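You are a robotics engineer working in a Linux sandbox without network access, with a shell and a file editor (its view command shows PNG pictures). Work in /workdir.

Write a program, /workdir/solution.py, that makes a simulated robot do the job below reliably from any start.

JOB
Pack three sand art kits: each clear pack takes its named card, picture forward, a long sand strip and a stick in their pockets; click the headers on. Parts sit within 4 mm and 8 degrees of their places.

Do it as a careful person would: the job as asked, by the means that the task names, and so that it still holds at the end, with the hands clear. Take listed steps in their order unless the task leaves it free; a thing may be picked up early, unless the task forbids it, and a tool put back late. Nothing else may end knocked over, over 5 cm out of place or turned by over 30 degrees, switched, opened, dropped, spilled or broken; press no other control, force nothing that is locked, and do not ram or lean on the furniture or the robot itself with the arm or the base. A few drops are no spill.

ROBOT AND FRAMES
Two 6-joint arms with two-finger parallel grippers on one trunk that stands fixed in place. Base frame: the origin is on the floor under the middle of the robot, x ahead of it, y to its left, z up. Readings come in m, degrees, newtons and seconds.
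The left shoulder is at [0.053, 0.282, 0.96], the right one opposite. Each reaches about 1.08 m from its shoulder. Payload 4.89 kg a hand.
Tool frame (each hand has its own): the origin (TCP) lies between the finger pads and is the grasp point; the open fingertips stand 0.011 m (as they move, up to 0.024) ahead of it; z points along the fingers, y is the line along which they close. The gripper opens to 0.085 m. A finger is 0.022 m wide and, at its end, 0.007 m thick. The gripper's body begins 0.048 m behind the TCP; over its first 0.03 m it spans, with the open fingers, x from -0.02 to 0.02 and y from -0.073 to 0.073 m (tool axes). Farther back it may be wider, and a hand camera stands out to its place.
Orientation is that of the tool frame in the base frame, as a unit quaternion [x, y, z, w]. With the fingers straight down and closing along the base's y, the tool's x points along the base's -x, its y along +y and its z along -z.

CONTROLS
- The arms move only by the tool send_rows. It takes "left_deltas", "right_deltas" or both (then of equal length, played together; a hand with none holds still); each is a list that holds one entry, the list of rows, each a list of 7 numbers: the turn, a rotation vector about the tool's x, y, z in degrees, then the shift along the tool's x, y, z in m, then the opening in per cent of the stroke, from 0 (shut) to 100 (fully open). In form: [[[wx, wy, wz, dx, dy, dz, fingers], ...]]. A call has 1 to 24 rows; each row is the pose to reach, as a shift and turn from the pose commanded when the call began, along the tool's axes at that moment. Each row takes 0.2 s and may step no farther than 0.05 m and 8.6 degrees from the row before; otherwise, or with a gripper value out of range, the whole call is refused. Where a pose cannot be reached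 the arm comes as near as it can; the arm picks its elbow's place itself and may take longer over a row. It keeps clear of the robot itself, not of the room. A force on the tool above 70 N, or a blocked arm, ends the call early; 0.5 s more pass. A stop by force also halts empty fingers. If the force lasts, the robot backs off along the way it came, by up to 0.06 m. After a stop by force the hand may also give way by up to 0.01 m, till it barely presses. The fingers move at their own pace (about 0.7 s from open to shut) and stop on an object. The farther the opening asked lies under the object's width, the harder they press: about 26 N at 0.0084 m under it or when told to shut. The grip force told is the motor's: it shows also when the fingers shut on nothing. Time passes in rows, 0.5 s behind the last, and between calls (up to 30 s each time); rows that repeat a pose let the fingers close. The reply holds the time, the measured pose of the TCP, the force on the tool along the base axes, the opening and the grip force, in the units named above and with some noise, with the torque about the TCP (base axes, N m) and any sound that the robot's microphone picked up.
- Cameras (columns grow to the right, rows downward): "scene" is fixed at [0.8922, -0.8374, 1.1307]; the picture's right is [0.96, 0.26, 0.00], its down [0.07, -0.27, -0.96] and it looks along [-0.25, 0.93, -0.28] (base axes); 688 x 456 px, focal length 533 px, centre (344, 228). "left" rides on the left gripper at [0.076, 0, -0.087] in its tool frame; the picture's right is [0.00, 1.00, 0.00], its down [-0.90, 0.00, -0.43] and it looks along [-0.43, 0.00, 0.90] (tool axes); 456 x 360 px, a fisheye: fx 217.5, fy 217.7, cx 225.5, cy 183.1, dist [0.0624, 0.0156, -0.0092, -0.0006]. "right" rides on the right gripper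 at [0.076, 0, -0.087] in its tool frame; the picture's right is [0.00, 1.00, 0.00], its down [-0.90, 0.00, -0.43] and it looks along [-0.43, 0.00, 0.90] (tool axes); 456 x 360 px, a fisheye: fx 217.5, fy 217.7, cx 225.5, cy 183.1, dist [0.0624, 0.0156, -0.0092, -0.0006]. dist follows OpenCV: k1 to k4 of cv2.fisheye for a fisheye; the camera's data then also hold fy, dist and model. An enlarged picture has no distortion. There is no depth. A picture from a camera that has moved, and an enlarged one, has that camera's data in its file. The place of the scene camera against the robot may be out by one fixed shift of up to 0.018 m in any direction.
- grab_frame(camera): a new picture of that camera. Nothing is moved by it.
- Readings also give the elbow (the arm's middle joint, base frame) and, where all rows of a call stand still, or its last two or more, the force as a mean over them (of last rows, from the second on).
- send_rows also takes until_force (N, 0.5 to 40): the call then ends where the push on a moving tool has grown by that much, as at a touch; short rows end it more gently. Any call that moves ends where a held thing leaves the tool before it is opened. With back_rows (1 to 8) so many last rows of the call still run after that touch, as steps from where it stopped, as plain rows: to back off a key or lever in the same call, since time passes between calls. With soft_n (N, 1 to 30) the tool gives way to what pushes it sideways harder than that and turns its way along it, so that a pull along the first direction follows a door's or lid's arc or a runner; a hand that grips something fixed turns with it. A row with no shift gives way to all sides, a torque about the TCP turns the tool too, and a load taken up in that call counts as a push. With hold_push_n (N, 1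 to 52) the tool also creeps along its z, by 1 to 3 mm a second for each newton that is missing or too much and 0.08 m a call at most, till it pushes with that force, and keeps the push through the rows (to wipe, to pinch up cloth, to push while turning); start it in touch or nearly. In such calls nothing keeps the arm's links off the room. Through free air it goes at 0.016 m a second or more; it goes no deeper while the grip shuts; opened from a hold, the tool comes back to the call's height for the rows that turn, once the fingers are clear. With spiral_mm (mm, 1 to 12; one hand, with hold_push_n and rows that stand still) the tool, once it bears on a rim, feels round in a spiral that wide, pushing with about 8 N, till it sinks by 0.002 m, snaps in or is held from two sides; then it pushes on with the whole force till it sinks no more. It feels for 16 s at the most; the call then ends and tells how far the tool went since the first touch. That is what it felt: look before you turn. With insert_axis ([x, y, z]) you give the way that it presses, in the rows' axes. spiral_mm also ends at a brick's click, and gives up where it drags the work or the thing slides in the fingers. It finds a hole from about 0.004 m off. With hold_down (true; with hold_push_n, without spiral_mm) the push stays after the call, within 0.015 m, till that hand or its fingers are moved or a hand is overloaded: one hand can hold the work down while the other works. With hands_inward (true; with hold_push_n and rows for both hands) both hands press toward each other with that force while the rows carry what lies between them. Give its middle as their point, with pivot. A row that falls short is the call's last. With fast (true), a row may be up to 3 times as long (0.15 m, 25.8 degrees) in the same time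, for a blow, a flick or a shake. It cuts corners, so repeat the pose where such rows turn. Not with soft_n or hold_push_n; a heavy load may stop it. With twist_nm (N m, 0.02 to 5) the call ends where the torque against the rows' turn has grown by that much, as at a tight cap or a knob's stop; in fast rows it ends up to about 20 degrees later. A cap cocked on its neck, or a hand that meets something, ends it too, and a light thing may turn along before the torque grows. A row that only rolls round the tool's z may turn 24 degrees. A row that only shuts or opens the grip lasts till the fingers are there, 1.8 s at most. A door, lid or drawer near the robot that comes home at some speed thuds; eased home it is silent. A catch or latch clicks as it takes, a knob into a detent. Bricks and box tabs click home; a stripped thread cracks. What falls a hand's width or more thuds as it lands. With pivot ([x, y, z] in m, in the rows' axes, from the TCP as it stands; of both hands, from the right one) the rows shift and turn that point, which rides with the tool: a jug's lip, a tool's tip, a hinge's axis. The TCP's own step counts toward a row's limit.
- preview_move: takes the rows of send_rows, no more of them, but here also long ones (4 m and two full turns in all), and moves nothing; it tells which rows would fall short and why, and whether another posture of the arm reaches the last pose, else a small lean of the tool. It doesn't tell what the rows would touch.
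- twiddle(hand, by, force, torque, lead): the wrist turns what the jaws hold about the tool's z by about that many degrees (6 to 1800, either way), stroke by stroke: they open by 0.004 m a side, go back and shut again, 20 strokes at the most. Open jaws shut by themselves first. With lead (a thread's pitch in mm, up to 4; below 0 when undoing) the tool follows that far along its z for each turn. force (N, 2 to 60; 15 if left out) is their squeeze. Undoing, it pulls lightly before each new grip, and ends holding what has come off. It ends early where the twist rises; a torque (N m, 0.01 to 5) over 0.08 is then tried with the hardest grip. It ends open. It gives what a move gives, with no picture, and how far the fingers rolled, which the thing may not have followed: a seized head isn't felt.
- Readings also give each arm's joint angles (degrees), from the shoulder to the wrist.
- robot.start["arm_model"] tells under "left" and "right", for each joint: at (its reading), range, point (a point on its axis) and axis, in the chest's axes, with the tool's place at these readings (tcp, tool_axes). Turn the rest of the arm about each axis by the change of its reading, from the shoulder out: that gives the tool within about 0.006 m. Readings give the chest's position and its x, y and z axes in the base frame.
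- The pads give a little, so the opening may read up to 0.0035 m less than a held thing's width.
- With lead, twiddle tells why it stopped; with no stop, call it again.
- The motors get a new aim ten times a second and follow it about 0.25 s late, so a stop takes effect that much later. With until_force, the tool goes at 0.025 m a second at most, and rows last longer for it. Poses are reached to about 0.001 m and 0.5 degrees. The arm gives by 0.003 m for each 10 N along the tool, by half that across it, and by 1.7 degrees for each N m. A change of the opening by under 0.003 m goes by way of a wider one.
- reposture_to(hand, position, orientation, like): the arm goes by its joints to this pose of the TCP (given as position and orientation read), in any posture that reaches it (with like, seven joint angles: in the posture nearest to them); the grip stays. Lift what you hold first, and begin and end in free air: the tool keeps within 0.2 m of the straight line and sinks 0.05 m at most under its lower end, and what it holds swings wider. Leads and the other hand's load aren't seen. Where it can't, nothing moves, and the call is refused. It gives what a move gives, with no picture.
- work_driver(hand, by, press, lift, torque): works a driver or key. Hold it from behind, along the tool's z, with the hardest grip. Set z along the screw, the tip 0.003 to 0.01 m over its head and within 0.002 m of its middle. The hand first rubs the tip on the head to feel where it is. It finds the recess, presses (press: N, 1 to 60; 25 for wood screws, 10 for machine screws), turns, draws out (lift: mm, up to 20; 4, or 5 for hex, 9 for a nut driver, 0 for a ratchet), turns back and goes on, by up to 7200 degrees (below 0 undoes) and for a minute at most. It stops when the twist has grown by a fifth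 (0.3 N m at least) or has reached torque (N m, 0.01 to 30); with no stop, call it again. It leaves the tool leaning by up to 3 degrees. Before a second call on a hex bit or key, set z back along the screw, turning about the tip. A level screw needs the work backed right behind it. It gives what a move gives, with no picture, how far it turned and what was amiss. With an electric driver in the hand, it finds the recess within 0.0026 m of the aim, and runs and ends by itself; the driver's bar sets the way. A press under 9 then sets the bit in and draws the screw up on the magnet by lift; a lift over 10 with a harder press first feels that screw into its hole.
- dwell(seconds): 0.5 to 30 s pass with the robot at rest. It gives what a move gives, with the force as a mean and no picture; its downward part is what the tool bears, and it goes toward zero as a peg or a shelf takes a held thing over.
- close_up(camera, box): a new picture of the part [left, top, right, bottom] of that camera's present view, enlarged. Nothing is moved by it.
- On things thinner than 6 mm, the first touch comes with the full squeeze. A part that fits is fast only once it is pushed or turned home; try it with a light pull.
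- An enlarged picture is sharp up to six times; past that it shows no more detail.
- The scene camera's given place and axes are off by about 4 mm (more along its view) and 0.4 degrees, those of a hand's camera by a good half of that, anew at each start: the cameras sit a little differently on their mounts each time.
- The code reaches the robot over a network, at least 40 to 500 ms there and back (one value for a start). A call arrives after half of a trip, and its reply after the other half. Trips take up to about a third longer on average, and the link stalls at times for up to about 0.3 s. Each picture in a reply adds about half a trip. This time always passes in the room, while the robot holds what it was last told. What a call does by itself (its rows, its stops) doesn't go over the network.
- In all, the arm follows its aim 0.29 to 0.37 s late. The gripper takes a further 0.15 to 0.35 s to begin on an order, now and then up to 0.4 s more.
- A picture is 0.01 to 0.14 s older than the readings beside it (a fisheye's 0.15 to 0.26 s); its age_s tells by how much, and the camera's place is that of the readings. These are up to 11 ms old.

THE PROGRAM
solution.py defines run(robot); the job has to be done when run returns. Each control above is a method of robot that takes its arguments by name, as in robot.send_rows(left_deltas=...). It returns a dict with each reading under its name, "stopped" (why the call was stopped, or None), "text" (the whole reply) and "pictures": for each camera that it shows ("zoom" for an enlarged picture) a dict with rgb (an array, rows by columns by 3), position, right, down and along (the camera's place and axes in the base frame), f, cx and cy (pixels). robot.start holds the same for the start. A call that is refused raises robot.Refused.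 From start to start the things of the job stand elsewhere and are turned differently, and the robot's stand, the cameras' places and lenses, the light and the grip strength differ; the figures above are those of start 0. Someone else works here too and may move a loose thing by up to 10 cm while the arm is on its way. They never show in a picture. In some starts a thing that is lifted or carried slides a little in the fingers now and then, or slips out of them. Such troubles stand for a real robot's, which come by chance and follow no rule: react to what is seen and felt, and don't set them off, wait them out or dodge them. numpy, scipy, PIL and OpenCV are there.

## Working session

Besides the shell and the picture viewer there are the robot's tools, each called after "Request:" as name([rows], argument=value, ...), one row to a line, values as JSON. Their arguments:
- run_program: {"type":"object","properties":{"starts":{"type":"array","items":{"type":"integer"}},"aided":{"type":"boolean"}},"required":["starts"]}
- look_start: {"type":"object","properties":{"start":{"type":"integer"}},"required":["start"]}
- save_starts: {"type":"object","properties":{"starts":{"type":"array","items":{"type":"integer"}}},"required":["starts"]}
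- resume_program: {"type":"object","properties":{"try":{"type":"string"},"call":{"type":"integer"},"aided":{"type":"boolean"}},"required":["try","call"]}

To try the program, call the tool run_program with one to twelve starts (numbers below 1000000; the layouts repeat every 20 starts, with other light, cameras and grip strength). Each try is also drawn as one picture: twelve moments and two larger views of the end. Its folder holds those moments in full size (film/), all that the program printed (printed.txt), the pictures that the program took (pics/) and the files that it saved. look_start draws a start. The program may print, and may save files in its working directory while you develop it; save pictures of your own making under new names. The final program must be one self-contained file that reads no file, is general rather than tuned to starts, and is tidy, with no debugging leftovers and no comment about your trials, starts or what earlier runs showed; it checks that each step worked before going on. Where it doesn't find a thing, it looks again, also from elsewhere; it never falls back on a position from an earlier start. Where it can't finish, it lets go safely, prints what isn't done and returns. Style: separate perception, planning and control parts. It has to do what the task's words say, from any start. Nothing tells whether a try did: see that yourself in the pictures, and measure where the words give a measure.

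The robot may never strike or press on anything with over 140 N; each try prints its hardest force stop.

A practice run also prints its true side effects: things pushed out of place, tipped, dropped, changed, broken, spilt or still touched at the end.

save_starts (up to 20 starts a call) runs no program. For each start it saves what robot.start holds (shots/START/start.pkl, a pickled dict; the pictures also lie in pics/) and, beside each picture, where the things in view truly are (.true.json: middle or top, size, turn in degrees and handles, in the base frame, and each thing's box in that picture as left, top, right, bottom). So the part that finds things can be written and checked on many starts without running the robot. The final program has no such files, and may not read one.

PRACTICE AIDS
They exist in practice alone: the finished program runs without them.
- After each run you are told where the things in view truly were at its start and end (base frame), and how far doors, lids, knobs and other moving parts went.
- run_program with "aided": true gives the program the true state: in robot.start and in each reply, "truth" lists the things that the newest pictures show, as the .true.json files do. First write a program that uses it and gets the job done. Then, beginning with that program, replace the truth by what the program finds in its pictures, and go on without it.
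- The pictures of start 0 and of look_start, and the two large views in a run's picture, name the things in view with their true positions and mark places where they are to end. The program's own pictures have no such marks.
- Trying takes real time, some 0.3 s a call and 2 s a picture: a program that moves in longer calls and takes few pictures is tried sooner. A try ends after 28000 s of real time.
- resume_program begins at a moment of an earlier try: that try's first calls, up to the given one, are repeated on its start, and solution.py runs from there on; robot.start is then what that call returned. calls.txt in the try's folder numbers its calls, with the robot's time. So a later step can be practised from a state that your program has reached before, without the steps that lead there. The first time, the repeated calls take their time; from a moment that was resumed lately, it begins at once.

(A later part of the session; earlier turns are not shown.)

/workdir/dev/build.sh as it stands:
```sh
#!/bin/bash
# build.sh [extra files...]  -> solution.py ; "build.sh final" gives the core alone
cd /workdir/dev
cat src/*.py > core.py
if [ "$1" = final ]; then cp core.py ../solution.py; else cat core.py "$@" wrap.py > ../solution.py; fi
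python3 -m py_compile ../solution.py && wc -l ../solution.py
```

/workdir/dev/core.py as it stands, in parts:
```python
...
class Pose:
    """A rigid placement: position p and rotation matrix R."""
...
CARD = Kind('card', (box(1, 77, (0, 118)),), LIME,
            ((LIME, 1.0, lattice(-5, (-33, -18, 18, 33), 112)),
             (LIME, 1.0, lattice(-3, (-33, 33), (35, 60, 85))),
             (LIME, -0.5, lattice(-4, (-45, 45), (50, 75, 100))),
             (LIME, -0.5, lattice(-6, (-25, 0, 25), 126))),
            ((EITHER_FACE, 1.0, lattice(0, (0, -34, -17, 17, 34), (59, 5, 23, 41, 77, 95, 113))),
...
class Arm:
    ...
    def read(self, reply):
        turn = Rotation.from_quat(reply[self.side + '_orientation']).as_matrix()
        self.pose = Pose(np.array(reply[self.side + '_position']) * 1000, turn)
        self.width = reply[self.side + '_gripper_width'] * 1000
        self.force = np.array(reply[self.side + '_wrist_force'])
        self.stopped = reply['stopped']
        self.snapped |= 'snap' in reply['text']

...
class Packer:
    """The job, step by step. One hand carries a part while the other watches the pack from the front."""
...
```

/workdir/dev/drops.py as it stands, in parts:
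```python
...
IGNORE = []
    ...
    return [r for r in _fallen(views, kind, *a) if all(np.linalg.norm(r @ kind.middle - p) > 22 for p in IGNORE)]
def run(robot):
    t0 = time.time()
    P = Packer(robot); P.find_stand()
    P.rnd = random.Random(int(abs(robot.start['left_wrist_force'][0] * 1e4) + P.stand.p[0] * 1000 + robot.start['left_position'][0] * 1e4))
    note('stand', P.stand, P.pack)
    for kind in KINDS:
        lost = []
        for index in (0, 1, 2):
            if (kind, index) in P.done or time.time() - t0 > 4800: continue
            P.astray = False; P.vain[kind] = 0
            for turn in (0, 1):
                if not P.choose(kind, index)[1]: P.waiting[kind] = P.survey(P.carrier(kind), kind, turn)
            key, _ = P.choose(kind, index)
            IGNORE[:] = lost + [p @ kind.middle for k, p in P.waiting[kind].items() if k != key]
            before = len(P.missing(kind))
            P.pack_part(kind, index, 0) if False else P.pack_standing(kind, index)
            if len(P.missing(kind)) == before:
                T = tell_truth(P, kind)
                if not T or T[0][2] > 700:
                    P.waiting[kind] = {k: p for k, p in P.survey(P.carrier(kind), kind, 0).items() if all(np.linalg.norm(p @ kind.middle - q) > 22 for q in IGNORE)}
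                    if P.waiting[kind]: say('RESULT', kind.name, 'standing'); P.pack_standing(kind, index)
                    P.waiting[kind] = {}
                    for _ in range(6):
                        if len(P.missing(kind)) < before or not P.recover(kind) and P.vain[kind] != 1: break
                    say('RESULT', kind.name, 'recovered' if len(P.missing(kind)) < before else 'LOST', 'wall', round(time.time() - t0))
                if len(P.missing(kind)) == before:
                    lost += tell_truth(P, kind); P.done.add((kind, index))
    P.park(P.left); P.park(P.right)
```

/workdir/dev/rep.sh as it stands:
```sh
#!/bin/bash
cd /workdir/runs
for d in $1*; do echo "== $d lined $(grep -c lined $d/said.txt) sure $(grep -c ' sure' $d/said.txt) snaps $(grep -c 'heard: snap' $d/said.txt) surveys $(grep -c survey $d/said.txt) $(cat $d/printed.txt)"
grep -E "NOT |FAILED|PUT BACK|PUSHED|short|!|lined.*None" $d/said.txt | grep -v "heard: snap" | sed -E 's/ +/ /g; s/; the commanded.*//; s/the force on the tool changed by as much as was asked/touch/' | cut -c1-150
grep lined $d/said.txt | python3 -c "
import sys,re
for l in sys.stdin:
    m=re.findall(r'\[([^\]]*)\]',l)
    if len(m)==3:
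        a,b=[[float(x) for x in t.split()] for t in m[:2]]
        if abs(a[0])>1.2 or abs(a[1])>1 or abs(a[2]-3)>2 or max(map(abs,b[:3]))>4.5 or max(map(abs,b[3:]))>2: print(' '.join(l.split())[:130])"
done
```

Request:
run_program(starts=[58,59,60,61,62,63,64,65,66,67,68,69])

```text
start 58: the program ran to its end; ended at 738 s after 415 calls; force stops 0; side effects: none; picture: runs/034_start58/film.png
truly, at the start (base frame, m): fish card middle [0.809, 0.37, 0.824], turned -90.0 degrees; car card middle [0.865, 0.292, 0.824], turned -90.0 degrees; deer card middle [0.753, 0.448, 0.824], turned -90.0 degrees; long sand strip middle [0.752, -0.145, 0.798], turned -90.0 degrees; long bamboo stick middle [0.754, -0.189, 0.809], turned -90.0 degrees; long sand strip middle [0.812, -0.145, 0.798], turned -90.0 degrees; long bamboo stick middle [0.814, -0.189, 0.809], turned -90.0 degrees; long sand strip middle [0.872, -0.145, 0.798], turned -90.0 degrees; long bamboo stick middle [0.874, -0.189, 0.809], turned -90.0 degrees; red header middle [0.794, -0.316, 0.781], turned -57.0 degrees; red header middle [0.805, -0.106, 0.781], turned 179.0 degrees; red header middle [0.92, -0.348, 0.781], turned 113.0 degrees; clear triple pack middle [0.806, 0.065, 0.829], turned -90.0 degrees
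truly, at the end (base frame, m): fish card middle [0.81, 0.164, 0.83], turned -90.0 degrees; car card middle [0.81, 0.065, 0.83], turned -90.0 degrees; deer card middle [0.81, -0.033, 0.83], turned -90.0 degrees; long sand strip middle [0.801, 0.181, 0.855], turned -87.0 degrees; long bamboo stick middle [0.802, 0.135, 0.844], turned -89.0 degrees; long sand strip middle [0.8, 0.084, 0.855], turned -90.0 degrees; long bamboo stick middle [0.802, 0.039, 0.844], turned -89.0 degrees; long sand strip middle [0.8, -0.014, 0.855], turned -90.0 degrees; long bamboo stick middle [0.802, -0.059, 0.844], turned -90.0 degrees; red header middle [0.802, 0.162, 0.905], turned -90.0 degrees; red header middle [0.802, -0.032, 0.905], turned -90.0 degrees; red header middle [0.802, 0.065, 0.905], turned -90.0 degrees; clear triple pack middle [0.806, 0.065, 0.829], turned -90.0 degrees; small usb plug middle [0.896, 0.027, 0.763], turned -30.0 degrees

start 59: the program ran to its end; ended at 699 s after 357 calls; force stops 0; side effects: none; picture: runs/034_start59/film.png
truly, at the start (base frame, m): fish card middle [0.709, 0.37, 0.824], turned -90.0 degrees; car card middle [0.765, 0.292, 0.824], turned -90.0 degrees; deer card middle [0.653, 0.448, 0.824], turned -90.0 degrees; long sand strip middle [0.652, -0.145, 0.798], turned -90.0 degrees; long bamboo stick middle [0.654, -0.189, 0.809], turned -90.0 degrees; long sand strip middle [0.712, -0.145, 0.798], turned -90.0 degrees; long bamboo stick middle [0.714, -0.189, 0.809], turned -90.0 degrees; long sand strip middle [0.772, -0.145, 0.798], turned -90.0 degrees; long bamboo stick middle [0.774, -0.189, 0.809], turned -90.0 degrees; red header middle [0.67, -0.401, 0.781], turned 95.0 degrees; red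 header middle [0.834, -0.13, 0.781], turned -94.0 degrees; red header middle [0.798, -0.315, 0.781], turned -138.0 degrees; clear triple pack middle [0.706, 0.065, 0.829], turned -90.0 degrees
truly, at the end (base frame, m): fish card middle [0.71, 0.161, 0.83], turned -90.0 degrees; car card middle [0.71, 0.065, 0.83], turned -90.0 degrees; deer card middle [0.71, -0.032, 0.83], turned -90.0 degrees; long sand strip middle [0.7, 0.18, 0.855], turned -90.0 degrees; long bamboo stick middle [0.701, 0.133, 0.844], turned -89.0 degrees; long sand strip middle [0.701, 0.083, 0.855], turned -90.0 degrees; long bamboo stick middle [0.702, 0.037, 0.844], turned -90.0 degrees; long sand strip middle [0.701, -0.015, 0.855], turned -90.0 degrees; long bamboo stick middle [0.701, -0.059, 0.844], turned -90.0 degrees; red header middle [0.702, 0.161, 0.905], turned 90.0 degrees; red header middle [0.702, -0.033, 0.905], turned -90.0 degrees; red header middle [0.702, 0.064, 0.905], turned -90.0 degrees; clear triple pack middle [0.705, 0.064, 0.829], turned -90.0 degrees; small usb plug middle [0.796, 0.027, 0.763], turned -30.0 degrees

start 60: the program ran to its end; ended at 603 s after 317 calls; force stops 0; side effects: none; picture: runs/034_start60/film.png
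truly, at the start (base frame, m): fish card middle [0.759, 0.42, 0.824], turned -90.0 degrees; car card middle [0.815, 0.342, 0.824], turned -90.0 degrees; deer card middle [0.703, 0.498, 0.824], turned -90.0 degrees; long sand strip middle [0.702, -0.095, 0.798], turned -90.0 degrees; long bamboo stick middle [0.704, -0.139, 0.809], turned -90.0 degrees; long sand strip middle [0.762, -0.095, 0.798], turned -90.0 degrees; long bamboo stick middle [0.764, -0.139, 0.809], turned -90.0 degrees; long sand strip middle [0.822, -0.095, 0.798], turned -90.0 degrees; long bamboo stick middle [0.824, -0.139, 0.809], turned -90.0 degrees; red header middle [0.881, -0.175, 0.781], turned -116.0 degrees; red header middle [0.893, -0.309, 0.781], turned 95.0 degrees; red header middle [0.756, -0.225, 0.781], turned 57.0 degrees; clear triple pack middle [0.756, 0.115, 0.829], turned -90.0 degrees
truly, at the end (base frame, m): fish card middle [0.76, 0.211, 0.83], turned -90.0 degrees; car card middle [0.759, 0.117, 0.83], turned -90.0 degrees; deer card middle [0.759, 0.019, 0.83], turned -90.0 degrees; long sand strip middle [0.75, 0.231, 0.855], turned -90.0 degrees; long bamboo stick middle [0.753, 0.186, 0.844], turned -111.0 degrees; long sand strip middle [0.75, 0.134, 0.855], turned -90.0 degrees; long bamboo stick middle [0.751, 0.088, 0.844], turned -91.0 degrees; long sand strip middle [0.75, 0.039, 0.855], turned -90.0 degrees; long bamboo stick middle [0.751, -0.009, 0.844], turned -89.0 degrees; red header middle [0.752, 0.115, 0.905], turned -90.0 degrees; red header middle [0.752, 0.018, 0.905], turned 90.0 degrees; red header middle [0.752, 0.212, 0.905], turned 91.0 degrees; clear triple pack middle [0.755, 0.115, 0.829], turned -90.0 degrees; small usb plug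 middle [0.846, 0.077, 0.763], turned -30.0 degrees

start 61: the program ran to its end; ended at 759 s after 380 calls; force stops 0; side effects: none; picture: runs/034_start61/film.png
truly, at the start (base frame, m): fish card middle [0.709, 0.42, 0.824], turned -90.0 degrees; car card middle [0.765, 0.342, 0.824], turned -90.0 degrees; deer card middle [0.653, 0.498, 0.824], turned -90.0 degrees; long sand strip middle [0.652, -0.095, 0.798], turned -90.0 degrees; long bamboo stick middle [0.654, -0.139, 0.809], turned -90.0 degrees; long sand strip middle [0.712, -0.095, 0.798], turned -90.0 degrees; long bamboo stick middle [0.714, -0.139, 0.809], turned -90.0 degrees; long sand strip middle [0.772, -0.095, 0.798], turned -90.0 degrees; long bamboo stick middle [0.774, -0.139, 0.809], turned -90.0 degrees; red header middle [0.709, -0.244, 0.781], turned -24.0 degrees; red header middle [0.803, -0.346, 0.781], turned -48.0 degrees; red header middle [0.833, -0.208, 0.781], turned 83.0 degrees; clear triple pack middle [0.706, 0.115, 0.829], turned -90.0 degrees
truly, at the end (base frame, m): fish card middle [0.71, 0.213, 0.83], turned -90.0 degrees; car card middle [0.71, 0.116, 0.83], turned -90.0 degrees; deer card middle [0.71, 0.018, 0.83], turned -90.0 degrees; long sand strip middle [0.7, 0.231, 0.855], turned -89.0 degrees; long bamboo stick middle [0.701, 0.185, 0.844], turned -90.0 degrees; long sand strip middle [0.7, 0.133, 0.855], turned -89.0 degrees; long bamboo stick middle [0.701, 0.087, 0.844], turned -90.0 degrees; long sand strip middle [0.7, 0.036, 0.855], turned -90.0 degrees; long bamboo stick middle [0.702, -0.009, 0.844], turned -89.0 degrees; red header middle [0.702, 0.212, 0.905], turned -90.0 degrees; red header middle [0.702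, 0.115, 0.905], turned -90.0 degrees; red header middle [0.702, 0.018, 0.905], turned 90.0 degrees; clear triple pack middle [0.705, 0.115, 0.829], turned -90.0 degrees; small usb plug middle [0.796, 0.077, 0.763], turned -30.0 degrees

start 62: the program ran to its end; ended at 587 s after 339 calls; force stops 0; side effects: none; picture: runs/034_start62/film.png
truly, at the start (base frame, m): fish card middle [0.709, 0.32, 0.824], turned -90.0 degrees; car card middle [0.765, 0.242, 0.824], turned -90.0 degrees; deer card middle [0.653, 0.398, 0.824], turned -90.0 degrees; long sand strip middle [0.652, -0.195, 0.798], turned -90.0 degrees; long bamboo stick middle [0.654, -0.239, 0.809], turned -90.0 degrees; long sand strip middle [0.712, -0.195, 0.798], turned -90.0 degrees; long bamboo stick middle [0.714, -0.239, 0.809], turned -90.0 degrees; long sand strip middle [0.772, -0.195, 0.798], turned -90.0 degrees; long bamboo stick middle [0.774, -0.239, 0.809], turned -90.0 degrees; red header middle [0.617, -0.085, 0.781], turned -85.0 degrees; red header middle [0.73, -0.402, 0.781], turned -127.0 degrees; red header middle [0.831, -0.314, 0.781], turned -94.0 degrees; clear triple pack middle [0.706, 0.015, 0.829], turned -90.0 degrees
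truly, at the end (base frame, m): fish card middle [0.709, 0.113, 0.83], turned -90.0 degrees; car card middle [0.709, 0.016, 0.83], turned -90.0 degrees; deer card middle [0.709, -0.081, 0.83], turned -90.0 degrees; long sand strip middle [0.7, 0.132, 0.855], turned -90.0 degrees; long bamboo stick middle [0.701, 0.086, 0.844], turned -90.0 degrees; long sand strip middle [0.7, 0.035, 0.855], turned -90.0 degrees; long bamboo stick middle [0.702, -0.012, 0.844], turned -88.0 degrees; long sand strip middle [0.7, -0.062, 0.855], turned -90.0 degrees; long bamboo stick middle [0.701, -0.108, 0.844], turned -91.0 degrees; red header middle [0.701, 0.112, 0.905], turned -90.0 degrees; red header middle [0.701, 0.015, 0.905], turned -90.0 degrees; red header middle [0.701, -0.082, 0.905], turned -90.0 degrees; clear triple pack middle [0.705, 0.015, 0.829], turned -90.0 degrees; small usb plug middle [0.796, -0.023, 0.763], turned -30.0 degrees

start 63: the program ran to its end; ended at 644 s after 372 calls; force stops 0; side effects: none; picture: runs/034_start63/film.png
truly, at the start (base frame, m): fish card middle [0.659, 0.27, 0.824], turned -90.0 degrees; car card middle [0.715, 0.192, 0.824], turned -90.0 degrees; deer card middle [0.603, 0.348, 0.824], turned -90.0 degrees; long sand strip middle [0.602, -0.245, 0.798], turned -90.0 degrees; long bamboo stick middle [0.604, -0.289, 0.809], turned -90.0 degrees; long sand strip middle [0.662, -0.245, 0.798], turned -90.0 degrees; long bamboo stick middle [0.664, -0.289, 0.809], turned -90.0 degrees; long sand strip middle [0.722, -0.245, 0.798], turned -90.0 degrees; long bamboo stick middle [0.724, -0.289, 0.809], turned -90.0 degrees; red header middle [0.796, -0.26, 0.781], turned 87.0 degrees; red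 header middle [0.653, -0.442, 0.781], turned 102.0 degrees; red header middle [0.781, -0.374, 0.781], turned 91.0 degrees; clear triple pack middle [0.656, -0.035, 0.829], turned -90.0 degrees
truly, at the end (base frame, m): fish card middle [0.66, 0.062, 0.83], turned -90.0 degrees; car card middle [0.66, -0.035, 0.83], turned -90.0 degrees; deer card middle [0.66, -0.131, 0.83], turned -90.0 degrees; long sand strip middle [0.651, 0.082, 0.855], turned -89.0 degrees; long bamboo stick middle [0.652, 0.035, 0.844], turned -92.0 degrees; long sand strip middle [0.65, -0.018, 0.855], turned -90.0 degrees; long bamboo stick middle [0.652, -0.061, 0.844], turned -89.0 degrees; long sand strip middle [0.65, -0.114, 0.855], turned -90.0 degrees; long bamboo stick middle [0.652, -0.16, 0.844], turned -89.0 degrees; red header middle [0.652, -0.132, 0.905], turned 90.0 degrees; red header middle [0.652, 0.062, 0.905], turned 90.0 degrees; red header middle [0.652, -0.035, 0.905], turned 90.0 degrees; clear triple pack middle [0.655, -0.035, 0.829], turned -90.0 degrees; small usb plug middle [0.746, -0.073, 0.763], turned -30.0 degrees

start 64: the program ran to its end; ended at 715 s after 325 calls; force stops 0; side effects: none; picture: runs/034_start64/film.png
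truly, at the start (base frame, m): fish card middle [0.809, 0.32, 0.824], turned -90.0 degrees; car card middle [0.865, 0.242, 0.824], turned -90.0 degrees; deer card middle [0.753, 0.398, 0.824], turned -90.0 degrees; long sand strip middle [0.752, -0.195, 0.798], turned -90.0 degrees; long bamboo stick middle [0.754, -0.239, 0.809], turned -90.0 degrees; long sand strip middle [0.812, -0.195, 0.798], turned -90.0 degrees; long bamboo stick middle [0.814, -0.239, 0.809], turned -90.0 degrees; long sand strip middle [0.872, -0.195, 0.798], turned -90.0 degrees; long bamboo stick middle [0.874, -0.239, 0.809], turned -90.0 degrees; red header middle [0.851, -0.415, 0.781], turned 3.0 degrees; red header middle [0.943, -0.106, 0.781], turned -18.0 degrees; red header middle [0.873, -0.298, 0.781], turned -137.0 degrees; clear triple pack middle [0.806, 0.015, 0.829], turned -90.0 degrees
truly, at the end (base frame, m): fish card middle [0.81, 0.113, 0.83], turned -90.0 degrees; car card middle [0.81, 0.015, 0.83], turned -90.0 degrees; deer card middle [0.81, -0.082, 0.83], turned -90.0 degrees; long sand strip middle [0.8, 0.13, 0.855], turned -90.0 degrees; long bamboo stick middle [0.802, 0.085, 0.844], turned -90.0 degrees; long sand strip middle [0.8, 0.035, 0.855], turned -90.0 degrees; long bamboo stick middle [0.802, -0.011, 0.844], turned -89.0 degrees; long sand strip middle [0.8, -0.063, 0.855], turned -92.0 degrees; long bamboo stick middle [0.801, -0.11, 0.844], turned -89.0 degrees; red header middle [0.802, 0.112, 0.905], turned 90.0 degrees; red header middle [0.802, -0.082, 0.905], turned 90.0 degrees; red header middle [0.802, 0.015, 0.905], turned -90.0 degrees; clear triple pack middle [0.805, 0.015, 0.829], turned -90.0 degrees; small usb plug middle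 [0.896, -0.023, 0.763], turned -30.0 degrees

start 65: the program ran to its end; ended at 638 s after 332 calls; force stops 0; side effects: none; picture: runs/034_start65/film.png
truly, at the start (base frame, m): fish card middle [0.809, 0.22, 0.824], turned -90.0 degrees; car card middle [0.865, 0.142, 0.824], turned -90.0 degrees; deer card middle [0.753, 0.298, 0.824], turned -90.0 degrees; long sand strip middle [0.752, -0.295, 0.798], turned -90.0 degrees; long bamboo stick middle [0.754, -0.339, 0.809], turned -90.0 degrees; long sand strip middle [0.812, -0.295, 0.798], turned -90.0 degrees; long bamboo stick middle [0.814, -0.339, 0.809], turned -90.0 degrees; long sand strip middle [0.872, -0.295, 0.798], turned -90.0 degrees; long bamboo stick middle [0.874, -0.339, 0.809], turned -90.0 degrees; red header middle [0.749, -0.472, 0.781], turned 92.0 degrees; red header middle [0.952, -0.235, 0.781], turned 11.0 degrees; red header middle [0.934, -0.47, 0.781], turned 87.0 degrees
truly, at the end (base frame, m): fish card middle [0.811, 0.012, 0.83], turned -90.0 degrees; car card middle [0.811, -0.084, 0.83], turned -90.0 degrees; deer card middle [0.811, -0.182, 0.83], turned -90.0 degrees; long sand strip middle [0.802, 0.031, 0.855], turned -90.0 degrees; long bamboo stick middle [0.802, -0.014, 0.844], turned -89.0 degrees; long sand strip middle [0.802, -0.066, 0.855], turned -94.0 degrees; long bamboo stick middle [0.802, -0.112, 0.844], turned -90.0 degrees; long sand strip middle [0.802, -0.162, 0.855], turned -90.0 degrees; long bamboo stick middle [0.803, -0.209, 0.844], turned -90.0 degrees; red header middle [0.805, 0.012, 0.905], turned 90.0 degrees; red header middle [0.805, -0.085, 0.905], turned 90.0 degrees; red header middle [0.805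, -0.182, 0.905], turned 90.0 degrees; clear triple pack middle [0.806, -0.085, 0.829], turned -90.0 degrees; small usb plug middle [0.896, -0.123, 0.763], turned -30.0 degrees
truly, parts that move: yellow tray right inner wall turns from 90 (shut) to 0 (open) degrees: 0 at the start, 0 to 0 on the way, 0 at the end

start 66: the program ran to its end; ended at 602 s after 340 calls; force stops 0; side effects: none; picture: runs/034_start66/film.png
truly, at the start (base frame, m): fish card middle [0.709, 0.42, 0.824], turned -90.0 degrees; car card middle [0.765, 0.342, 0.824], turned -90.0 degrees; deer card middle [0.653, 0.498, 0.824], turned -90.0 degrees; long sand strip middle [0.652, -0.095, 0.798], turned -90.0 degrees; long bamboo stick middle [0.654, -0.139, 0.809], turned -90.0 degrees; long sand strip middle [0.712, -0.095, 0.798], turned -90.0 degrees; long bamboo stick middle [0.714, -0.139, 0.809], turned -90.0 degrees; long sand strip middle [0.772, -0.095, 0.798], turned -90.0 degrees; long bamboo stick middle [0.774, -0.139, 0.809], turned -90.0 degrees; red header middle [0.642, -0.257, 0.781], turned 102.0 degrees; red header middle [0.734, -0.213, 0.781], turned 17.0 degrees; red header middle [0.841, -0.259, 0.781], turned -88.0 degrees; clear triple pack middle [0.706, 0.115, 0.829], turned -90.0 degrees; small usb plug middle [0.796, 0.077, 0.763], turned -30.0 degrees
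truly, at the end (base frame, m): fish card middle [0.71, 0.212, 0.83], turned -90.0 degrees; car card middle [0.71, 0.117, 0.83], turned -90.0 degrees; deer card middle [0.71, 0.019, 0.83], turned -90.0 degrees; long sand strip middle [0.701, 0.231, 0.855], turned -91.0 degrees; long bamboo stick middle [0.702, 0.185, 0.844], turned -87.0 degrees; long sand strip middle [0.7, 0.133, 0.855], turned -90.0 degrees; long bamboo stick middle [0.702, 0.088, 0.844], turned -90.0 degrees; long sand strip middle [0.7, 0.037, 0.855], turned -90.0 degrees; long bamboo stick middle [0.702, -0.009, 0.844], turned -91.0 degrees; red header middle [0.702, 0.212, 0.905], turned 90.0 degrees; red header middle [0.702, 0.115, 0.905], turned 90.0 degrees; red header middle [0.702, 0.018, 0.905], turned -90.0 degrees; clear triple pack middle [0.705, 0.115, 0.829], turned -90.0 degrees; small usb plug middle [0.796, 0.077, 0.763], turned -30.0 degrees

start 67: the program ran to its end; ended at 627 s after 333 calls; force stops 0; side effects: none; picture: runs/034_start67/film.png
truly, at the start (base frame, m): fish card middle [0.809, 0.37, 0.824], turned -90.0 degrees; car card middle [0.865, 0.292, 0.824], turned -90.0 degrees; deer card middle [0.753, 0.448, 0.824], turned -90.0 degrees; long sand strip middle [0.752, -0.145, 0.798], turned -90.0 degrees; long bamboo stick middle [0.754, -0.189, 0.809], turned -90.0 degrees; long sand strip middle [0.812, -0.145, 0.798], turned -90.0 degrees; long bamboo stick middle [0.814, -0.189, 0.809], turned -90.0 degrees; long sand strip middle [0.872, -0.145, 0.798], turned -90.0 degrees; long bamboo stick middle [0.874, -0.189, 0.809], turned -90.0 degrees; red header middle [0.727, -0.031, 0.781], turned 120.0 degrees; red header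 middle [0.803, -0.428, 0.781], turned -66.0 degrees; red header middle [0.909, -0.305, 0.781], turned 120.0 degrees; clear triple pack middle [0.806, 0.065, 0.829], turned -90.0 degrees
truly, at the end (base frame, m): fish card middle [0.81, 0.163, 0.83], turned -89.0 degrees; car card middle [0.81, 0.066, 0.83], turned -91.0 degrees; deer card middle [0.81, -0.03, 0.83], turned -90.0 degrees; long sand strip middle [0.801, 0.182, 0.855], turned -96.0 degrees; long bamboo stick middle [0.802, 0.136, 0.844], turned -90.0 degrees; long sand strip middle [0.801, 0.084, 0.855], turned -90.0 degrees; long bamboo stick middle [0.802, 0.039, 0.844], turned -90.0 degrees; long sand strip middle [0.801, -0.012, 0.855], turned -90.0 degrees; long bamboo stick middle [0.802, -0.059, 0.844], turned -90.0 degrees; red header middle [0.802, 0.162, 0.905], turned -90.0 degrees; red header middle [0.802, 0.065, 0.905], turned -90.0 degrees; red header middle [0.802, -0.032, 0.905], turned -90.0 degrees; clear triple pack middle [0.805, 0.065, 0.829], turned -90.0 degrees; small usb plug middle [0.896, 0.027, 0.763], turned -30.0 degrees

start 68: the program ran to its end; ended at 664 s after 333 calls; force stops 0; side effects: none; picture: runs/034_start68/film.png
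truly, at the start (base frame, m): fish card middle [0.759, 0.32, 0.824], turned -90.0 degrees; car card middle [0.815, 0.242, 0.824], turned -90.0 degrees; deer card middle [0.703, 0.398, 0.824], turned -90.0 degrees; long sand strip middle [0.702, -0.195, 0.798], turned -90.0 degrees; long bamboo stick middle [0.704, -0.239, 0.809], turned -90.0 degrees; long sand strip middle [0.762, -0.195, 0.798], turned -90.0 degrees; long bamboo stick middle [0.764, -0.239, 0.809], turned -90.0 degrees; long sand strip middle [0.822, -0.195, 0.798], turned -90.0 degrees; long bamboo stick middle [0.824, -0.239, 0.809], turned -90.0 degrees; red header middle [0.726, -0.321, 0.781], turned 11.0 degrees; red header middle [0.728, -0.449, 0.781], turned 137.0 degrees; red header middle [0.883, -0.391, 0.781], turned -119.0 degrees; clear triple pack middle [0.756, 0.015, 0.829], turned -90.0 degrees
truly, at the end (base frame, m): fish card middle [0.76, 0.111, 0.83], turned -90.0 degrees; car card middle [0.76, 0.016, 0.83], turned -90.0 degrees; deer card middle [0.76, -0.084, 0.83], turned -90.0 degrees; long sand strip middle [0.75, 0.13, 0.855], turned -90.0 degrees; long bamboo stick middle [0.752, 0.085, 0.844], turned -90.0 degrees; long sand strip middle [0.751, 0.033, 0.855], turned -89.0 degrees; long bamboo stick middle [0.751, -0.013, 0.844], turned -91.0 degrees; long sand strip middle [0.75, -0.063, 0.855], turned -90.0 degrees; long bamboo stick middle [0.751, -0.109, 0.844], turned -90.0 degrees; red header middle [0.752, 0.111, 0.905], turned 90.0 degrees; red header middle [0.752, 0.014, 0.905], turned 90.0 degrees; red header middle [0.752, -0.083, 0.905], turned -90.0 degrees; clear triple pack middle [0.756, 0.014, 0.829], turned -90.0 degrees

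start 69: the program ran to its end; ended at 704 s after 323 calls; force stops 0; side effects: none; picture: runs/034_start69/film.png
truly, at the start (base frame, m): fish card middle [0.659, 0.27, 0.824], turned -90.0 degrees; car card middle [0.715, 0.192, 0.824], turned -90.0 degrees; deer card middle [0.603, 0.348, 0.824], turned -90.0 degrees; long sand strip middle [0.602, -0.245, 0.798], turned -90.0 degrees; long bamboo stick middle [0.604, -0.289, 0.809], turned -90.0 degrees; long sand strip middle [0.662, -0.245, 0.798], turned -90.0 degrees; long bamboo stick middle [0.664, -0.289, 0.809], turned -90.0 degrees; long sand strip middle [0.722, -0.245, 0.798], turned -90.0 degrees; long bamboo stick middle [0.724, -0.289, 0.809], turned -90.0 degrees; red header middle [0.778, -0.204, 0.781], turned 122.0 degrees; red header middle [0.649, -0.437, 0.781], turned -53.0 degrees; red header middle [0.785, -0.453, 0.781], turned 88.0 degrees; clear triple pack middle [0.656, -0.035, 0.829], turned -90.0 degrees; green mat middle [0.898, -0.364, 0.761]
truly, at the end (base frame, m): fish card middle [0.66, 0.062, 0.83], turned -90.0 degrees; car card middle [0.661, -0.036, 0.83], turned -89.0 degrees; deer card middle [0.661, -0.131, 0.83], turned -90.0 degrees; long sand strip middle [0.652, 0.08, 0.855], turned -90.0 degrees; long bamboo stick middle [0.652, 0.033, 0.844], turned -112.0 degrees; long sand strip middle [0.651, -0.016, 0.855], turned -90.0 degrees; long bamboo stick middle [0.652, -0.063, 0.844], turned -88.0 degrees; long sand strip middle [0.651, -0.114, 0.855], turned -90.0 degrees; long bamboo stick middle [0.652, -0.161, 0.844], turned -90.0 degrees; red header middle [0.654, -0.036, 0.905], turned 90.0 degrees; red header middle [0.654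, 0.061, 0.905], turned -90.0 degrees; red header middle [0.654, -0.133, 0.905], turned 90.0 degrees; clear triple pack middle [0.656, -0.036, 0.829], turned -90.0 degrees; small usb plug middle [0.746, -0.073, 0.763], turned -30.0 degrees
```

```bash
cd /workdir/dev; ./rep.sh 034 | cut -c1-170
```

```text
== 034_start58 lined 12 sure 12 snaps 3 surveys 4 
48 short right [ 800.6 -166.4 1079.3 -179.9 -3.3 -135.3] [ 793.1 -166.9 1076. -180. -3.5 -135. ]
== 034_start59 lined 12 sure 12 snaps 3 surveys 4 
== 034_start60 lined 12 sure 12 snaps 3 surveys 4 
== 034_start61 lined 12 sure 12 snaps 3 surveys 6 
296 ! right [714. -97.5 880.9] 0.2 stopped in row 8 (right hand): the held thing left the tool
296 short right [714. -97.5 880.9 180. 4.9 -90.5] [ 712.2 -98.2 886.4 -180. 5. -90.7]
299 NOT HELD right 6 [714. -97.4 881.2] 0.2
641 FETCH FAILED
== 034_start62 lined 12 sure 12 snaps 3 surveys 4 
== 034_start63 lined 12 sure 12 snaps 3 surveys 4 
== 034_start64 lined 13 sure 12 snaps 3 surveys 4 
340 short left [694.3 -80.6 909.9 179.6 64.4 179.6] [688.5 -81.4 915. 180. 64.5 179.6]
684 ! right [795.5 -88.9 934.7] 3.4 stopped in row 6 (right hand): touch
== 034_start65 lined 12 sure 12 snaps 3 surveys 5 
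586 FETCH FAILED
== 034_start66 lined 12 sure 12 snaps 3 surveys 5 
509 FETCH FAILED
== 034_start67 lined 12 sure 12 snaps 3 surveys 4 
== 034_start68 lined 12 sure 12 snaps 3 surveys 4 
== 034_start69 lined 12 sure 12 snaps 3 surveys 4 
81 lined (0, 0) [ 0.4 -0.3 2.9 0.1 0.1 -0. ] slid [ 0.1 -1.8 -4.7 -0. -0.1 -0. ] pack [-2.3 0.1]
```

```bash
cd /workdir/dev; python3 - <<'E'
s=open('drops.py').read()
s=s.replace("def run(robot):\n","""_around = Packer.around_stray
def around_stray(self, kind):
    return _around(self, kind) + [(Pose(p - (0, 0, 59), self.stand.R), CARD.boxes[0]) for p in IGNORE if kind is CARD and p[2] > 815]
Packer.around_stray = around_stray
def run(robot):
""")
open('drops.py','w').write(s)
E
./build.sh spy.py drops.py
```

```text
1984 ../solution.py
```

Request:
run_program(starts=[441,443,445,446,448,450,454,456], aided=true)

```text
start 441: the program ran to its end; ended at 3591 s after 1273 calls; force stops 0; side effects: kit header on the floor; picture: runs/035_start441/film.png
truly, at the start (base frame, m): fish card middle [0.709, 0.42, 0.824], turned -90.0 degrees; car card middle [0.765, 0.342, 0.824], turned -90.0 degrees; deer card middle [0.653, 0.498, 0.824], turned -90.0 degrees; long sand strip middle [0.652, -0.095, 0.798], turned -90.0 degrees; long bamboo stick middle [0.654, -0.139, 0.809], turned -90.0 degrees; long sand strip middle [0.712, -0.095, 0.798], turned -90.0 degrees; long bamboo stick middle [0.714, -0.139, 0.809], turned -90.0 degrees; long sand strip middle [0.772, -0.095, 0.798], turned -90.0 degrees; long bamboo stick middle [0.774, -0.139, 0.809], turned -90.0 degrees; red header middle [0.709, -0.244, 0.781], turned -24.0 degrees; red header middle [0.803, -0.346, 0.781], turned -48.0 degrees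; red header middle [0.833, -0.208, 0.781], turned 83.0 degrees; clear triple pack middle [0.706, 0.115, 0.829], turned -90.0 degrees; small usb plug middle [0.796, 0.077, 0.763], turned -30.0 degrees; large usb plug middle [0.905, 0.304, 0.763], turned -90.0 degrees
truly, at the end (base frame, m): fish card middle [0.713, 0.212, 0.83], turned -90.0 degrees; car card middle [0.713, 0.115, 0.83], turned -90.0 degrees; deer card middle [0.713, 0.017, 0.83], turned -90.0 degrees; long sand strip middle [0.705, 0.231, 0.855], turned -90.0 degrees; long sand strip middle [0.706, 0.135, 0.855], turned -90.0 degrees; long sand strip middle [0.825, -0.136, 0.763], turned -41.0 degrees; long bamboo stick middle [0.782, -0.168, 0.761], turned -104.0 degrees; red header middle [0.659, 0.252, 0.781], turned -92.0 degrees; red header middle [0.708, 0.114, 0.905], turned -91.0 degrees; red header middle [0.416, -0.388, 0.021], turned -44.0 degrees; clear triple pack middle [0.708, 0.114, 0.829], turned -90.0 degrees
truly, parts that move: yellow tray right inner wall turns from 90 (shut) to 0 (open) degrees: 0 at the start, 0 to 0 on the way, 0 at the end

start 443: the program ran to its end; ended at 3326 s after 1214 calls; force stops 0; side effects: kit strip on the floor; picture: runs/035_start443/film.png
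truly, at the start (base frame, m): fish card middle [0.659, 0.27, 0.824], turned -90.0 degrees; car card middle [0.715, 0.192, 0.824], turned -90.0 degrees; deer card middle [0.603, 0.348, 0.824], turned -90.0 degrees; long sand strip middle [0.602, -0.245, 0.798], turned -90.0 degrees; long bamboo stick middle [0.604, -0.289, 0.809], turned -90.0 degrees; long sand strip middle [0.662, -0.245, 0.798], turned -90.0 degrees; long bamboo stick middle [0.664, -0.289, 0.809], turned -90.0 degrees; long sand strip middle [0.722, -0.245, 0.798], turned -90.0 degrees; long bamboo stick middle [0.724, -0.289, 0.809], turned -90.0 degrees; red header middle [0.796, -0.26, 0.781], turned 87.0 degrees; red header middle [0.653, -0.442, 0.781], turned 102.0 degrees; red header middle [0.781, -0.374, 0.781], turned 91.0 degrees; clear triple pack middle [0.656, -0.035, 0.829], turned -90.0 degrees; small usb plug middle [0.746, -0.073, 0.763], turned -30.0 degrees
truly, at the end (base frame, m): fish card middle [0.66, 0.062, 0.83], turned -90.0 degrees; car card middle [0.66, -0.035, 0.83], turned -90.0 degrees; deer card middle [0.687, 0.346, 0.766], turned -107.0 degrees; long sand strip middle [0.568, 0.197, 0.003], turned -131.0 degrees; long bamboo stick middle [0.651, 0.036, 0.844], turned 22.0 degrees; long sand strip middle [0.651, -0.016, 0.855], turned -90.0 degrees; long bamboo stick middle [0.651, -0.061, 0.844], turned 113.0 degrees; long sand strip middle [0.651, -0.113, 0.855], turned 90.0 degrees; long bamboo stick middle [0.651, -0.159, 0.844], turned -69.0 degrees; red header middle [0.652, -0.132, 0.905], turned 90.0 degrees; red header middle [0.652, 0.062, 0.905], turned 90.0 degrees; red header middle [0.652, -0.035, 0.905], turned -90.0 degrees; bottle middle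 [0.67, 0.561, 0.778], turned -180.0 degrees; bottle middle [0.76, 0.551, 0.778], turned -90.0 degrees
truly, parts that move: yellow tray right inner wall turns from 90 (shut) to 0 (open) degrees: 0 at the start, 0 to 0 on the way, 0 at the end; yellow tray right back ear turns from 90 (shut) to 0 (open) degrees: 0 at the start, 0 to 0 on the way, 0 at the end; yellow tray right wall top turns from 90 (shut) to 0 (open) degrees: 0 at the start, 0 to 0 on the way, 0 at the end; yellow tray right front ear turns from 90 (shut) to 0 (open) degrees: 0 at the start, 0 to 0 on the way, 0 at the end

start 445: the program ran to its end; ended at 3608 s after 1468 calls; force stops 0; side effects: none; picture: runs/035_start445/film.png
truly, at the start (base frame, m): fish card middle [0.809, 0.22, 0.824], turned -90.0 degrees; car card middle [0.865, 0.142, 0.824], turned -90.0 degrees; deer card middle [0.753, 0.298, 0.824], turned -90.0 degrees; long sand strip middle [0.752, -0.295, 0.798], turned -90.0 degrees; long bamboo stick middle [0.754, -0.339, 0.809], turned -90.0 degrees; long sand strip middle [0.812, -0.295, 0.798], turned -90.0 degrees; long bamboo stick middle [0.814, -0.339, 0.809], turned -90.0 degrees; long sand strip middle [0.872, -0.295, 0.798], turned -90.0 degrees; long bamboo stick middle [0.874, -0.339, 0.809], turned -90.0 degrees; red header middle [0.749, -0.472, 0.781], turned 92.0 degrees; red header middle [0.952, -0.235, 0.781], turned 11.0 degrees; red header middle [0.934, -0.47, 0.781], turned 87.0 degrees
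truly, at the end (base frame, m): fish card middle [0.81, 0.011, 0.83], turned -90.0 degrees; car card middle [0.912, 0.008, 0.761], turned -180.0 degrees; deer card middle [0.81, -0.182, 0.83], turned -90.0 degrees; long sand strip middle [0.8, 0.03, 0.855], turned -89.0 degrees; long bamboo stick middle [0.801, -0.016, 0.844], turned 23.0 degrees; long sand strip middle [0.8, -0.066, 0.855], turned -90.0 degrees; long bamboo stick middle [0.801, -0.112, 0.844], turned -22.0 degrees; long sand strip middle [0.8, -0.163, 0.855], turned -88.0 degrees; long bamboo stick middle [0.801, -0.209, 0.844], turned 68.0 degrees; red header middle [0.802, 0.011, 0.905], turned 90.0 degrees; red header middle [0.802, -0.086, 0.905], turned 91.0 degrees; red header middle [0.802, -0.183, 0.905], turned -90.0 degrees; bottle middle [0.82, 0.511, 0.778], turned 180.0 degrees
truly, parts that move: yellow tray right front ear turns from 90 (shut) to 0 (open) degrees: 0 at the start, 0 to 0 on the way, 0 at the end; yellow tray right inner wall turns from 90 (shut) to 0 (open) degrees: 0 at the start, 0 to 0 on the way, 0 at the end; yellow tray right wall top turns from 90 (shut) to 0 (open) degrees: 0 at the start, 0 to 0 on the way, 0 at the end

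start 446: the program ran to its end; ended at 3640 s after 1316 calls; force stops 0; side effects: none; picture: runs/035_start446/film.png
truly, at the start (base frame, m): fish card middle [0.709, 0.42, 0.824], turned -90.0 degrees; car card middle [0.765, 0.342, 0.824], turned -90.0 degrees; deer card middle [0.653, 0.498, 0.824], turned -90.0 degrees; long sand strip middle [0.652, -0.095, 0.798], turned -90.0 degrees; long bamboo stick middle [0.654, -0.139, 0.809], turned -90.0 degrees; long sand strip middle [0.712, -0.095, 0.798], turned -90.0 degrees; long bamboo stick middle [0.714, -0.139, 0.809], turned -90.0 degrees; long sand strip middle [0.772, -0.095, 0.798], turned -90.0 degrees; long bamboo stick middle [0.774, -0.139, 0.809], turned -90.0 degrees; red header middle [0.642, -0.257, 0.781], turned 102.0 degrees; red header middle [0.734, -0.213, 0.781], turned 17.0 degrees; red header middle [0.841, -0.259, 0.781], turned -88.0 degrees; clear triple pack middle [0.706, 0.115, 0.829], turned -90.0 degrees
truly, at the end (base frame, m): fish card middle [0.68, 0.163, 0.795], turned -180.0 degrees; car card middle [0.711, 0.116, 0.83], turned -90.0 degrees; deer card middle [0.711, 0.018, 0.83], turned -90.0 degrees; long sand strip middle [0.702, 0.231, 0.855], turned -90.0 degrees; long bamboo stick middle [0.703, 0.186, 0.844], turned -158.0 degrees; long sand strip middle [0.703, 0.134, 0.855], turned -86.0 degrees; long bamboo stick middle [0.703, 0.087, 0.844], turned -65.0 degrees; long sand strip middle [0.702, 0.038, 0.855], turned 90.0 degrees; long bamboo stick middle [0.703, -0.01, 0.844], turned 24.0 degrees; red header middle [0.704, 0.212, 0.905], turned 90.0 degrees; red header middle [0.704, 0.115, 0.905], turned 90.0 degrees; red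 header middle [0.704, 0.018, 0.905], turned -90.0 degrees; clear triple pack middle [0.706, 0.115, 0.829], turned -90.0 degrees
truly, parts that move: yellow tray right inner wall turns from 90 (shut) to 0 (open) degrees: 0 at the start, 0 to 0 on the way, 0 at the end; yellow tray right wall top turns from 90 (shut) to 0 (open) degrees: 0 at the start, 0 to 0 on the way, 0 at the end; yellow tray right front ear turns from 90 (shut) to 0 (open) degrees: 0 at the start, 0 to 0 on the way, 0 at the end

start 448: the program ran to its end; ended at 2764 s after 1244 calls; force stops 0; side effects: kit header on the floor; picture: runs/035_start448/film.png
truly, at the start (base frame, m): fish card middle [0.759, 0.32, 0.824], turned -90.0 degrees; car card middle [0.815, 0.242, 0.824], turned -90.0 degrees; deer card middle [0.703, 0.398, 0.824], turned -90.0 degrees; long sand strip middle [0.702, -0.195, 0.798], turned -90.0 degrees; long bamboo stick middle [0.704, -0.239, 0.809], turned -90.0 degrees; long sand strip middle [0.762, -0.195, 0.798], turned -90.0 degrees; long bamboo stick middle [0.764, -0.239, 0.809], turned -90.0 degrees; long sand strip middle [0.822, -0.195, 0.798], turned -90.0 degrees; long bamboo stick middle [0.824, -0.239, 0.809], turned -90.0 degrees; red header middle [0.726, -0.321, 0.781], turned 11.0 degrees; red header middle [0.728, -0.448, 0.781], turned 137.0 degrees; red header middle [0.883, -0.391, 0.781], turned -119.0 degrees; clear triple pack middle [0.756, 0.015, 0.829], turned -90.0 degrees
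truly, at the end (base frame, m): fish card middle [0.861, 0.178, 0.763], turned 112.0 degrees; car card middle [0.76, 0.013, 0.83], turned -90.0 degrees; deer card middle [0.815, 0.424, 0.766], turned -77.0 degrees; long sand strip middle [0.75, 0.13, 0.855], turned -90.0 degrees; long bamboo stick middle [0.751, 0.083, 0.844], turned -67.0 degrees; long sand strip middle [0.75, 0.032, 0.855], turned -90.0 degrees; long bamboo stick middle [0.751, -0.013, 0.844], turned -158.0 degrees; long sand strip middle [0.75, -0.064, 0.855], turned -90.0 degrees; long bamboo stick middle [0.751, -0.108, 0.844], turned 112.0 degrees; red header middle [0.752, 0.112, 0.905], turned 90.0 degrees; red header middle [0.752, 0.015, 0.905], turned 90.0 degrees; red header middle [0.343, -0.444, 0.008], turned 64.0 degrees; bottle middle [0.77, 0.611, 0.778], turned -180.0 degrees
truly, parts that move: yellow tray right inner wall turns from 90 (shut) to 0 (open) degrees: 0 at the start, 0 to 0 on the way, 0 at the end; yellow tray right wall top turns from 90 (shut) to 0 (open) degrees: 0 at the start, 0 to 0 on the way, 0 at the end; yellow tray right front ear turns from 90 (shut) to 0 (open) degrees: 0 at the start, 0 to 0 on the way, 0 at the end

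start 450: the program ran to its end; ended at 3207 s after 1194 calls; force stops 0; side effects: kit strip on the floor; picture: runs/035_start450/film.png
truly, at the start (base frame, m): fish card middle [0.709, 0.37, 0.824], turned -90.0 degrees; car card middle [0.765, 0.292, 0.824], turned -90.0 degrees; deer card middle [0.653, 0.448, 0.824], turned -90.0 degrees; long sand strip middle [0.652, -0.145, 0.798], turned -90.0 degrees; long bamboo stick middle [0.654, -0.189, 0.809], turned -90.0 degrees; long sand strip middle [0.712, -0.145, 0.798], turned -90.0 degrees; long bamboo stick middle [0.714, -0.189, 0.809], turned -90.0 degrees; long sand strip middle [0.772, -0.145, 0.798], turned -90.0 degrees; long bamboo stick middle [0.774, -0.189, 0.809], turned -90.0 degrees; red header middle [0.725, -0.325, 0.781], turned 55.0 degrees; red header middle [0.828, -0.218, 0.781], turned 76.0 degrees; red header middle [0.825, -0.06, 0.781], turned -4.0 degrees; clear triple pack middle [0.706, 0.065, 0.829], turned -90.0 degrees
truly, at the end (base frame, m): fish card middle [0.71, 0.163, 0.83], turned -90.0 degrees; car card middle [0.71, 0.065, 0.83], turned -90.0 degrees; deer card middle [0.71, -0.031, 0.83], turned -90.0 degrees; long sand strip middle [0.701, 0.181, 0.855], turned -90.0 degrees; long bamboo stick middle [0.694, 0.027, 0.787], turned 174.0 degrees; long sand strip middle [0.701, 0.084, 0.855], turned -90.0 degrees; long bamboo stick middle [0.701, 0.038, 0.844], turned -23.0 degrees; long sand strip middle [0.251, -0.057, 0.028], turned -103.0 degrees; long bamboo stick middle [0.701, -0.059, 0.844], turned -25.0 degrees; red header middle [0.702, 0.162, 0.905], turned 90.0 degrees; red header middle [0.702, -0.032, 0.905], turned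 90.0 degrees; red header middle [0.702, 0.065, 0.905], turned 90.0 degrees
truly, parts that move: yellow tray right inner wall turns from 90 (shut) to 0 (open) degrees: 0 at the start, 0 to 0 on the way, 0 at the end; yellow tray right wall top turns from 90 (shut) to 0 (open) degrees: 0 at the start, 0 to 0 on the way, 0 at the end

start 454: the program ran to its end; ended at 3124 s after 1341 calls; force stops 1, the hardest at 70 N; side effects: kit stick on the floor; kit strip on the floor; picture: runs/035_start454/film.png
truly, at the start (base frame, m): fish card middle [0.759, 0.32, 0.824], turned -90.0 degrees; car card middle [0.815, 0.242, 0.824], turned -90.0 degrees; deer card middle [0.703, 0.398, 0.824], turned -90.0 degrees; long sand strip middle [0.702, -0.195, 0.798], turned -90.0 degrees; long bamboo stick middle [0.704, -0.239, 0.809], turned -90.0 degrees; long sand strip middle [0.762, -0.195, 0.798], turned -90.0 degrees; long bamboo stick middle [0.764, -0.239, 0.809], turned -90.0 degrees; long sand strip middle [0.822, -0.195, 0.798], turned -90.0 degrees; long bamboo stick middle [0.824, -0.239, 0.809], turned -90.0 degrees; red header middle [0.893, -0.246, 0.781], turned -79.0 degrees; red header middle [0.815, -0.323, 0.781], turned 97.0 degrees; red header middle [0.734, -0.397, 0.781], turned 33.0 degrees; clear triple pack middle [0.756, 0.015, 0.829], turned -90.0 degrees
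truly, at the end (base frame, m): fish card middle [0.761, 0.113, 0.83], turned -90.0 degrees; car card middle [0.762, 0.016, 0.83], turned -90.0 degrees; deer card middle [0.761, -0.082, 0.83], turned -90.0 degrees; long sand strip middle [0.744, 0.093, 0.797], turned -89.0 degrees; long bamboo stick middle [0.459, -0.226, 0.001], turned 160.0 degrees; long sand strip middle [0.79, -0.195, 0.787], turned -91.0 degrees; long bamboo stick middle [0.753, -0.013, 0.844], turned 70.0 degrees; long sand strip middle [0.197, -0.517, 0.003], turned 93.0 degrees; long bamboo stick middle [0.753, -0.108, 0.844], turned -67.0 degrees; red header middle [0.755, -0.082, 0.905], turned -90.0 degrees; red header middle [0.755, 0.015, 0.905], turned 90.0 degrees; red header middle [0.755, 0.112, 0.905], turned 90.0 degrees; bottle middle [0.77, 0.611, 0.778], turned -180.0 degrees
truly, parts that move: yellow tray right inner wall turns from 90 (shut) to 0 (open) degrees: 0 at the start, 0 to 0 on the way, 0 at the end; yellow tray right wall top turns from 90 (shut) to 0 (open) degrees: 0 at the start, 0 to 0 on the way, 0 at the end; yellow tray right front ear turns from 90 (shut) to 0 (open) degrees: 0 at the start, 0 to 0 on the way, 0 at the end

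start 456: the program ran to its end; ended at 2892 s after 1190 calls; force stops 0; side effects: none; picture: runs/035_start456/film.png
truly, at the start (base frame, m): fish card middle [0.859, 0.32, 0.824], turned -90.0 degrees; car card middle [0.915, 0.242, 0.824], turned -90.0 degrees; deer card middle [0.803, 0.398, 0.824], turned -90.0 degrees; long sand strip middle [0.802, -0.195, 0.798], turned -90.0 degrees; long bamboo stick middle [0.804, -0.239, 0.809], turned -90.0 degrees; long sand strip middle [0.862, -0.195, 0.798], turned -90.0 degrees; long bamboo stick middle [0.864, -0.239, 0.809], turned -90.0 degrees; long sand strip middle [0.922, -0.195, 0.798], turned -90.0 degrees; long bamboo stick middle [0.924, -0.239, 0.809], turned -90.0 degrees; red header middle [0.922, -0.412, 0.781], turned 95.0 degrees; red header middle [0.849, -0.407, 0.781], turned -87.0 degrees; red header middle [0.791, -0.369, 0.781], turned -108.0 degrees; clear triple pack middle [0.856, 0.015, 0.829], turned -90.0 degrees
truly, at the end (base frame, m): fish card middle [0.861, 0.112, 0.83], turned -90.0 degrees; car card middle [0.788, 0.169, 0.764], turned -2.0 degrees; deer card middle [0.861, -0.081, 0.83], turned -90.0 degrees; long sand strip middle [0.853, 0.131, 0.855], turned -90.0 degrees; long bamboo stick middle [0.852, 0.084, 0.844], turned 68.0 degrees; long sand strip middle [0.852, 0.034, 0.855], turned 89.0 degrees; long bamboo stick middle [0.825, -0.206, 0.785], turned -139.0 degrees; long sand strip middle [0.852, -0.063, 0.855], turned 90.0 degrees; long bamboo stick middle [0.852, -0.109, 0.844], turned -156.0 degrees; red header middle [0.854, -0.082, 0.905], turned 90.0 degrees; red header middle [0.854, 0.015, 0.905], turned -90.0 degrees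; red header middle [0.854, 0.112, 0.905], turned -90.0 degrees
truly, parts that move: yellow tray right inner wall turns from 90 (shut) to 0 (open) degrees: 0 at the start, 0 to 0 on the way, 0 at the end
```

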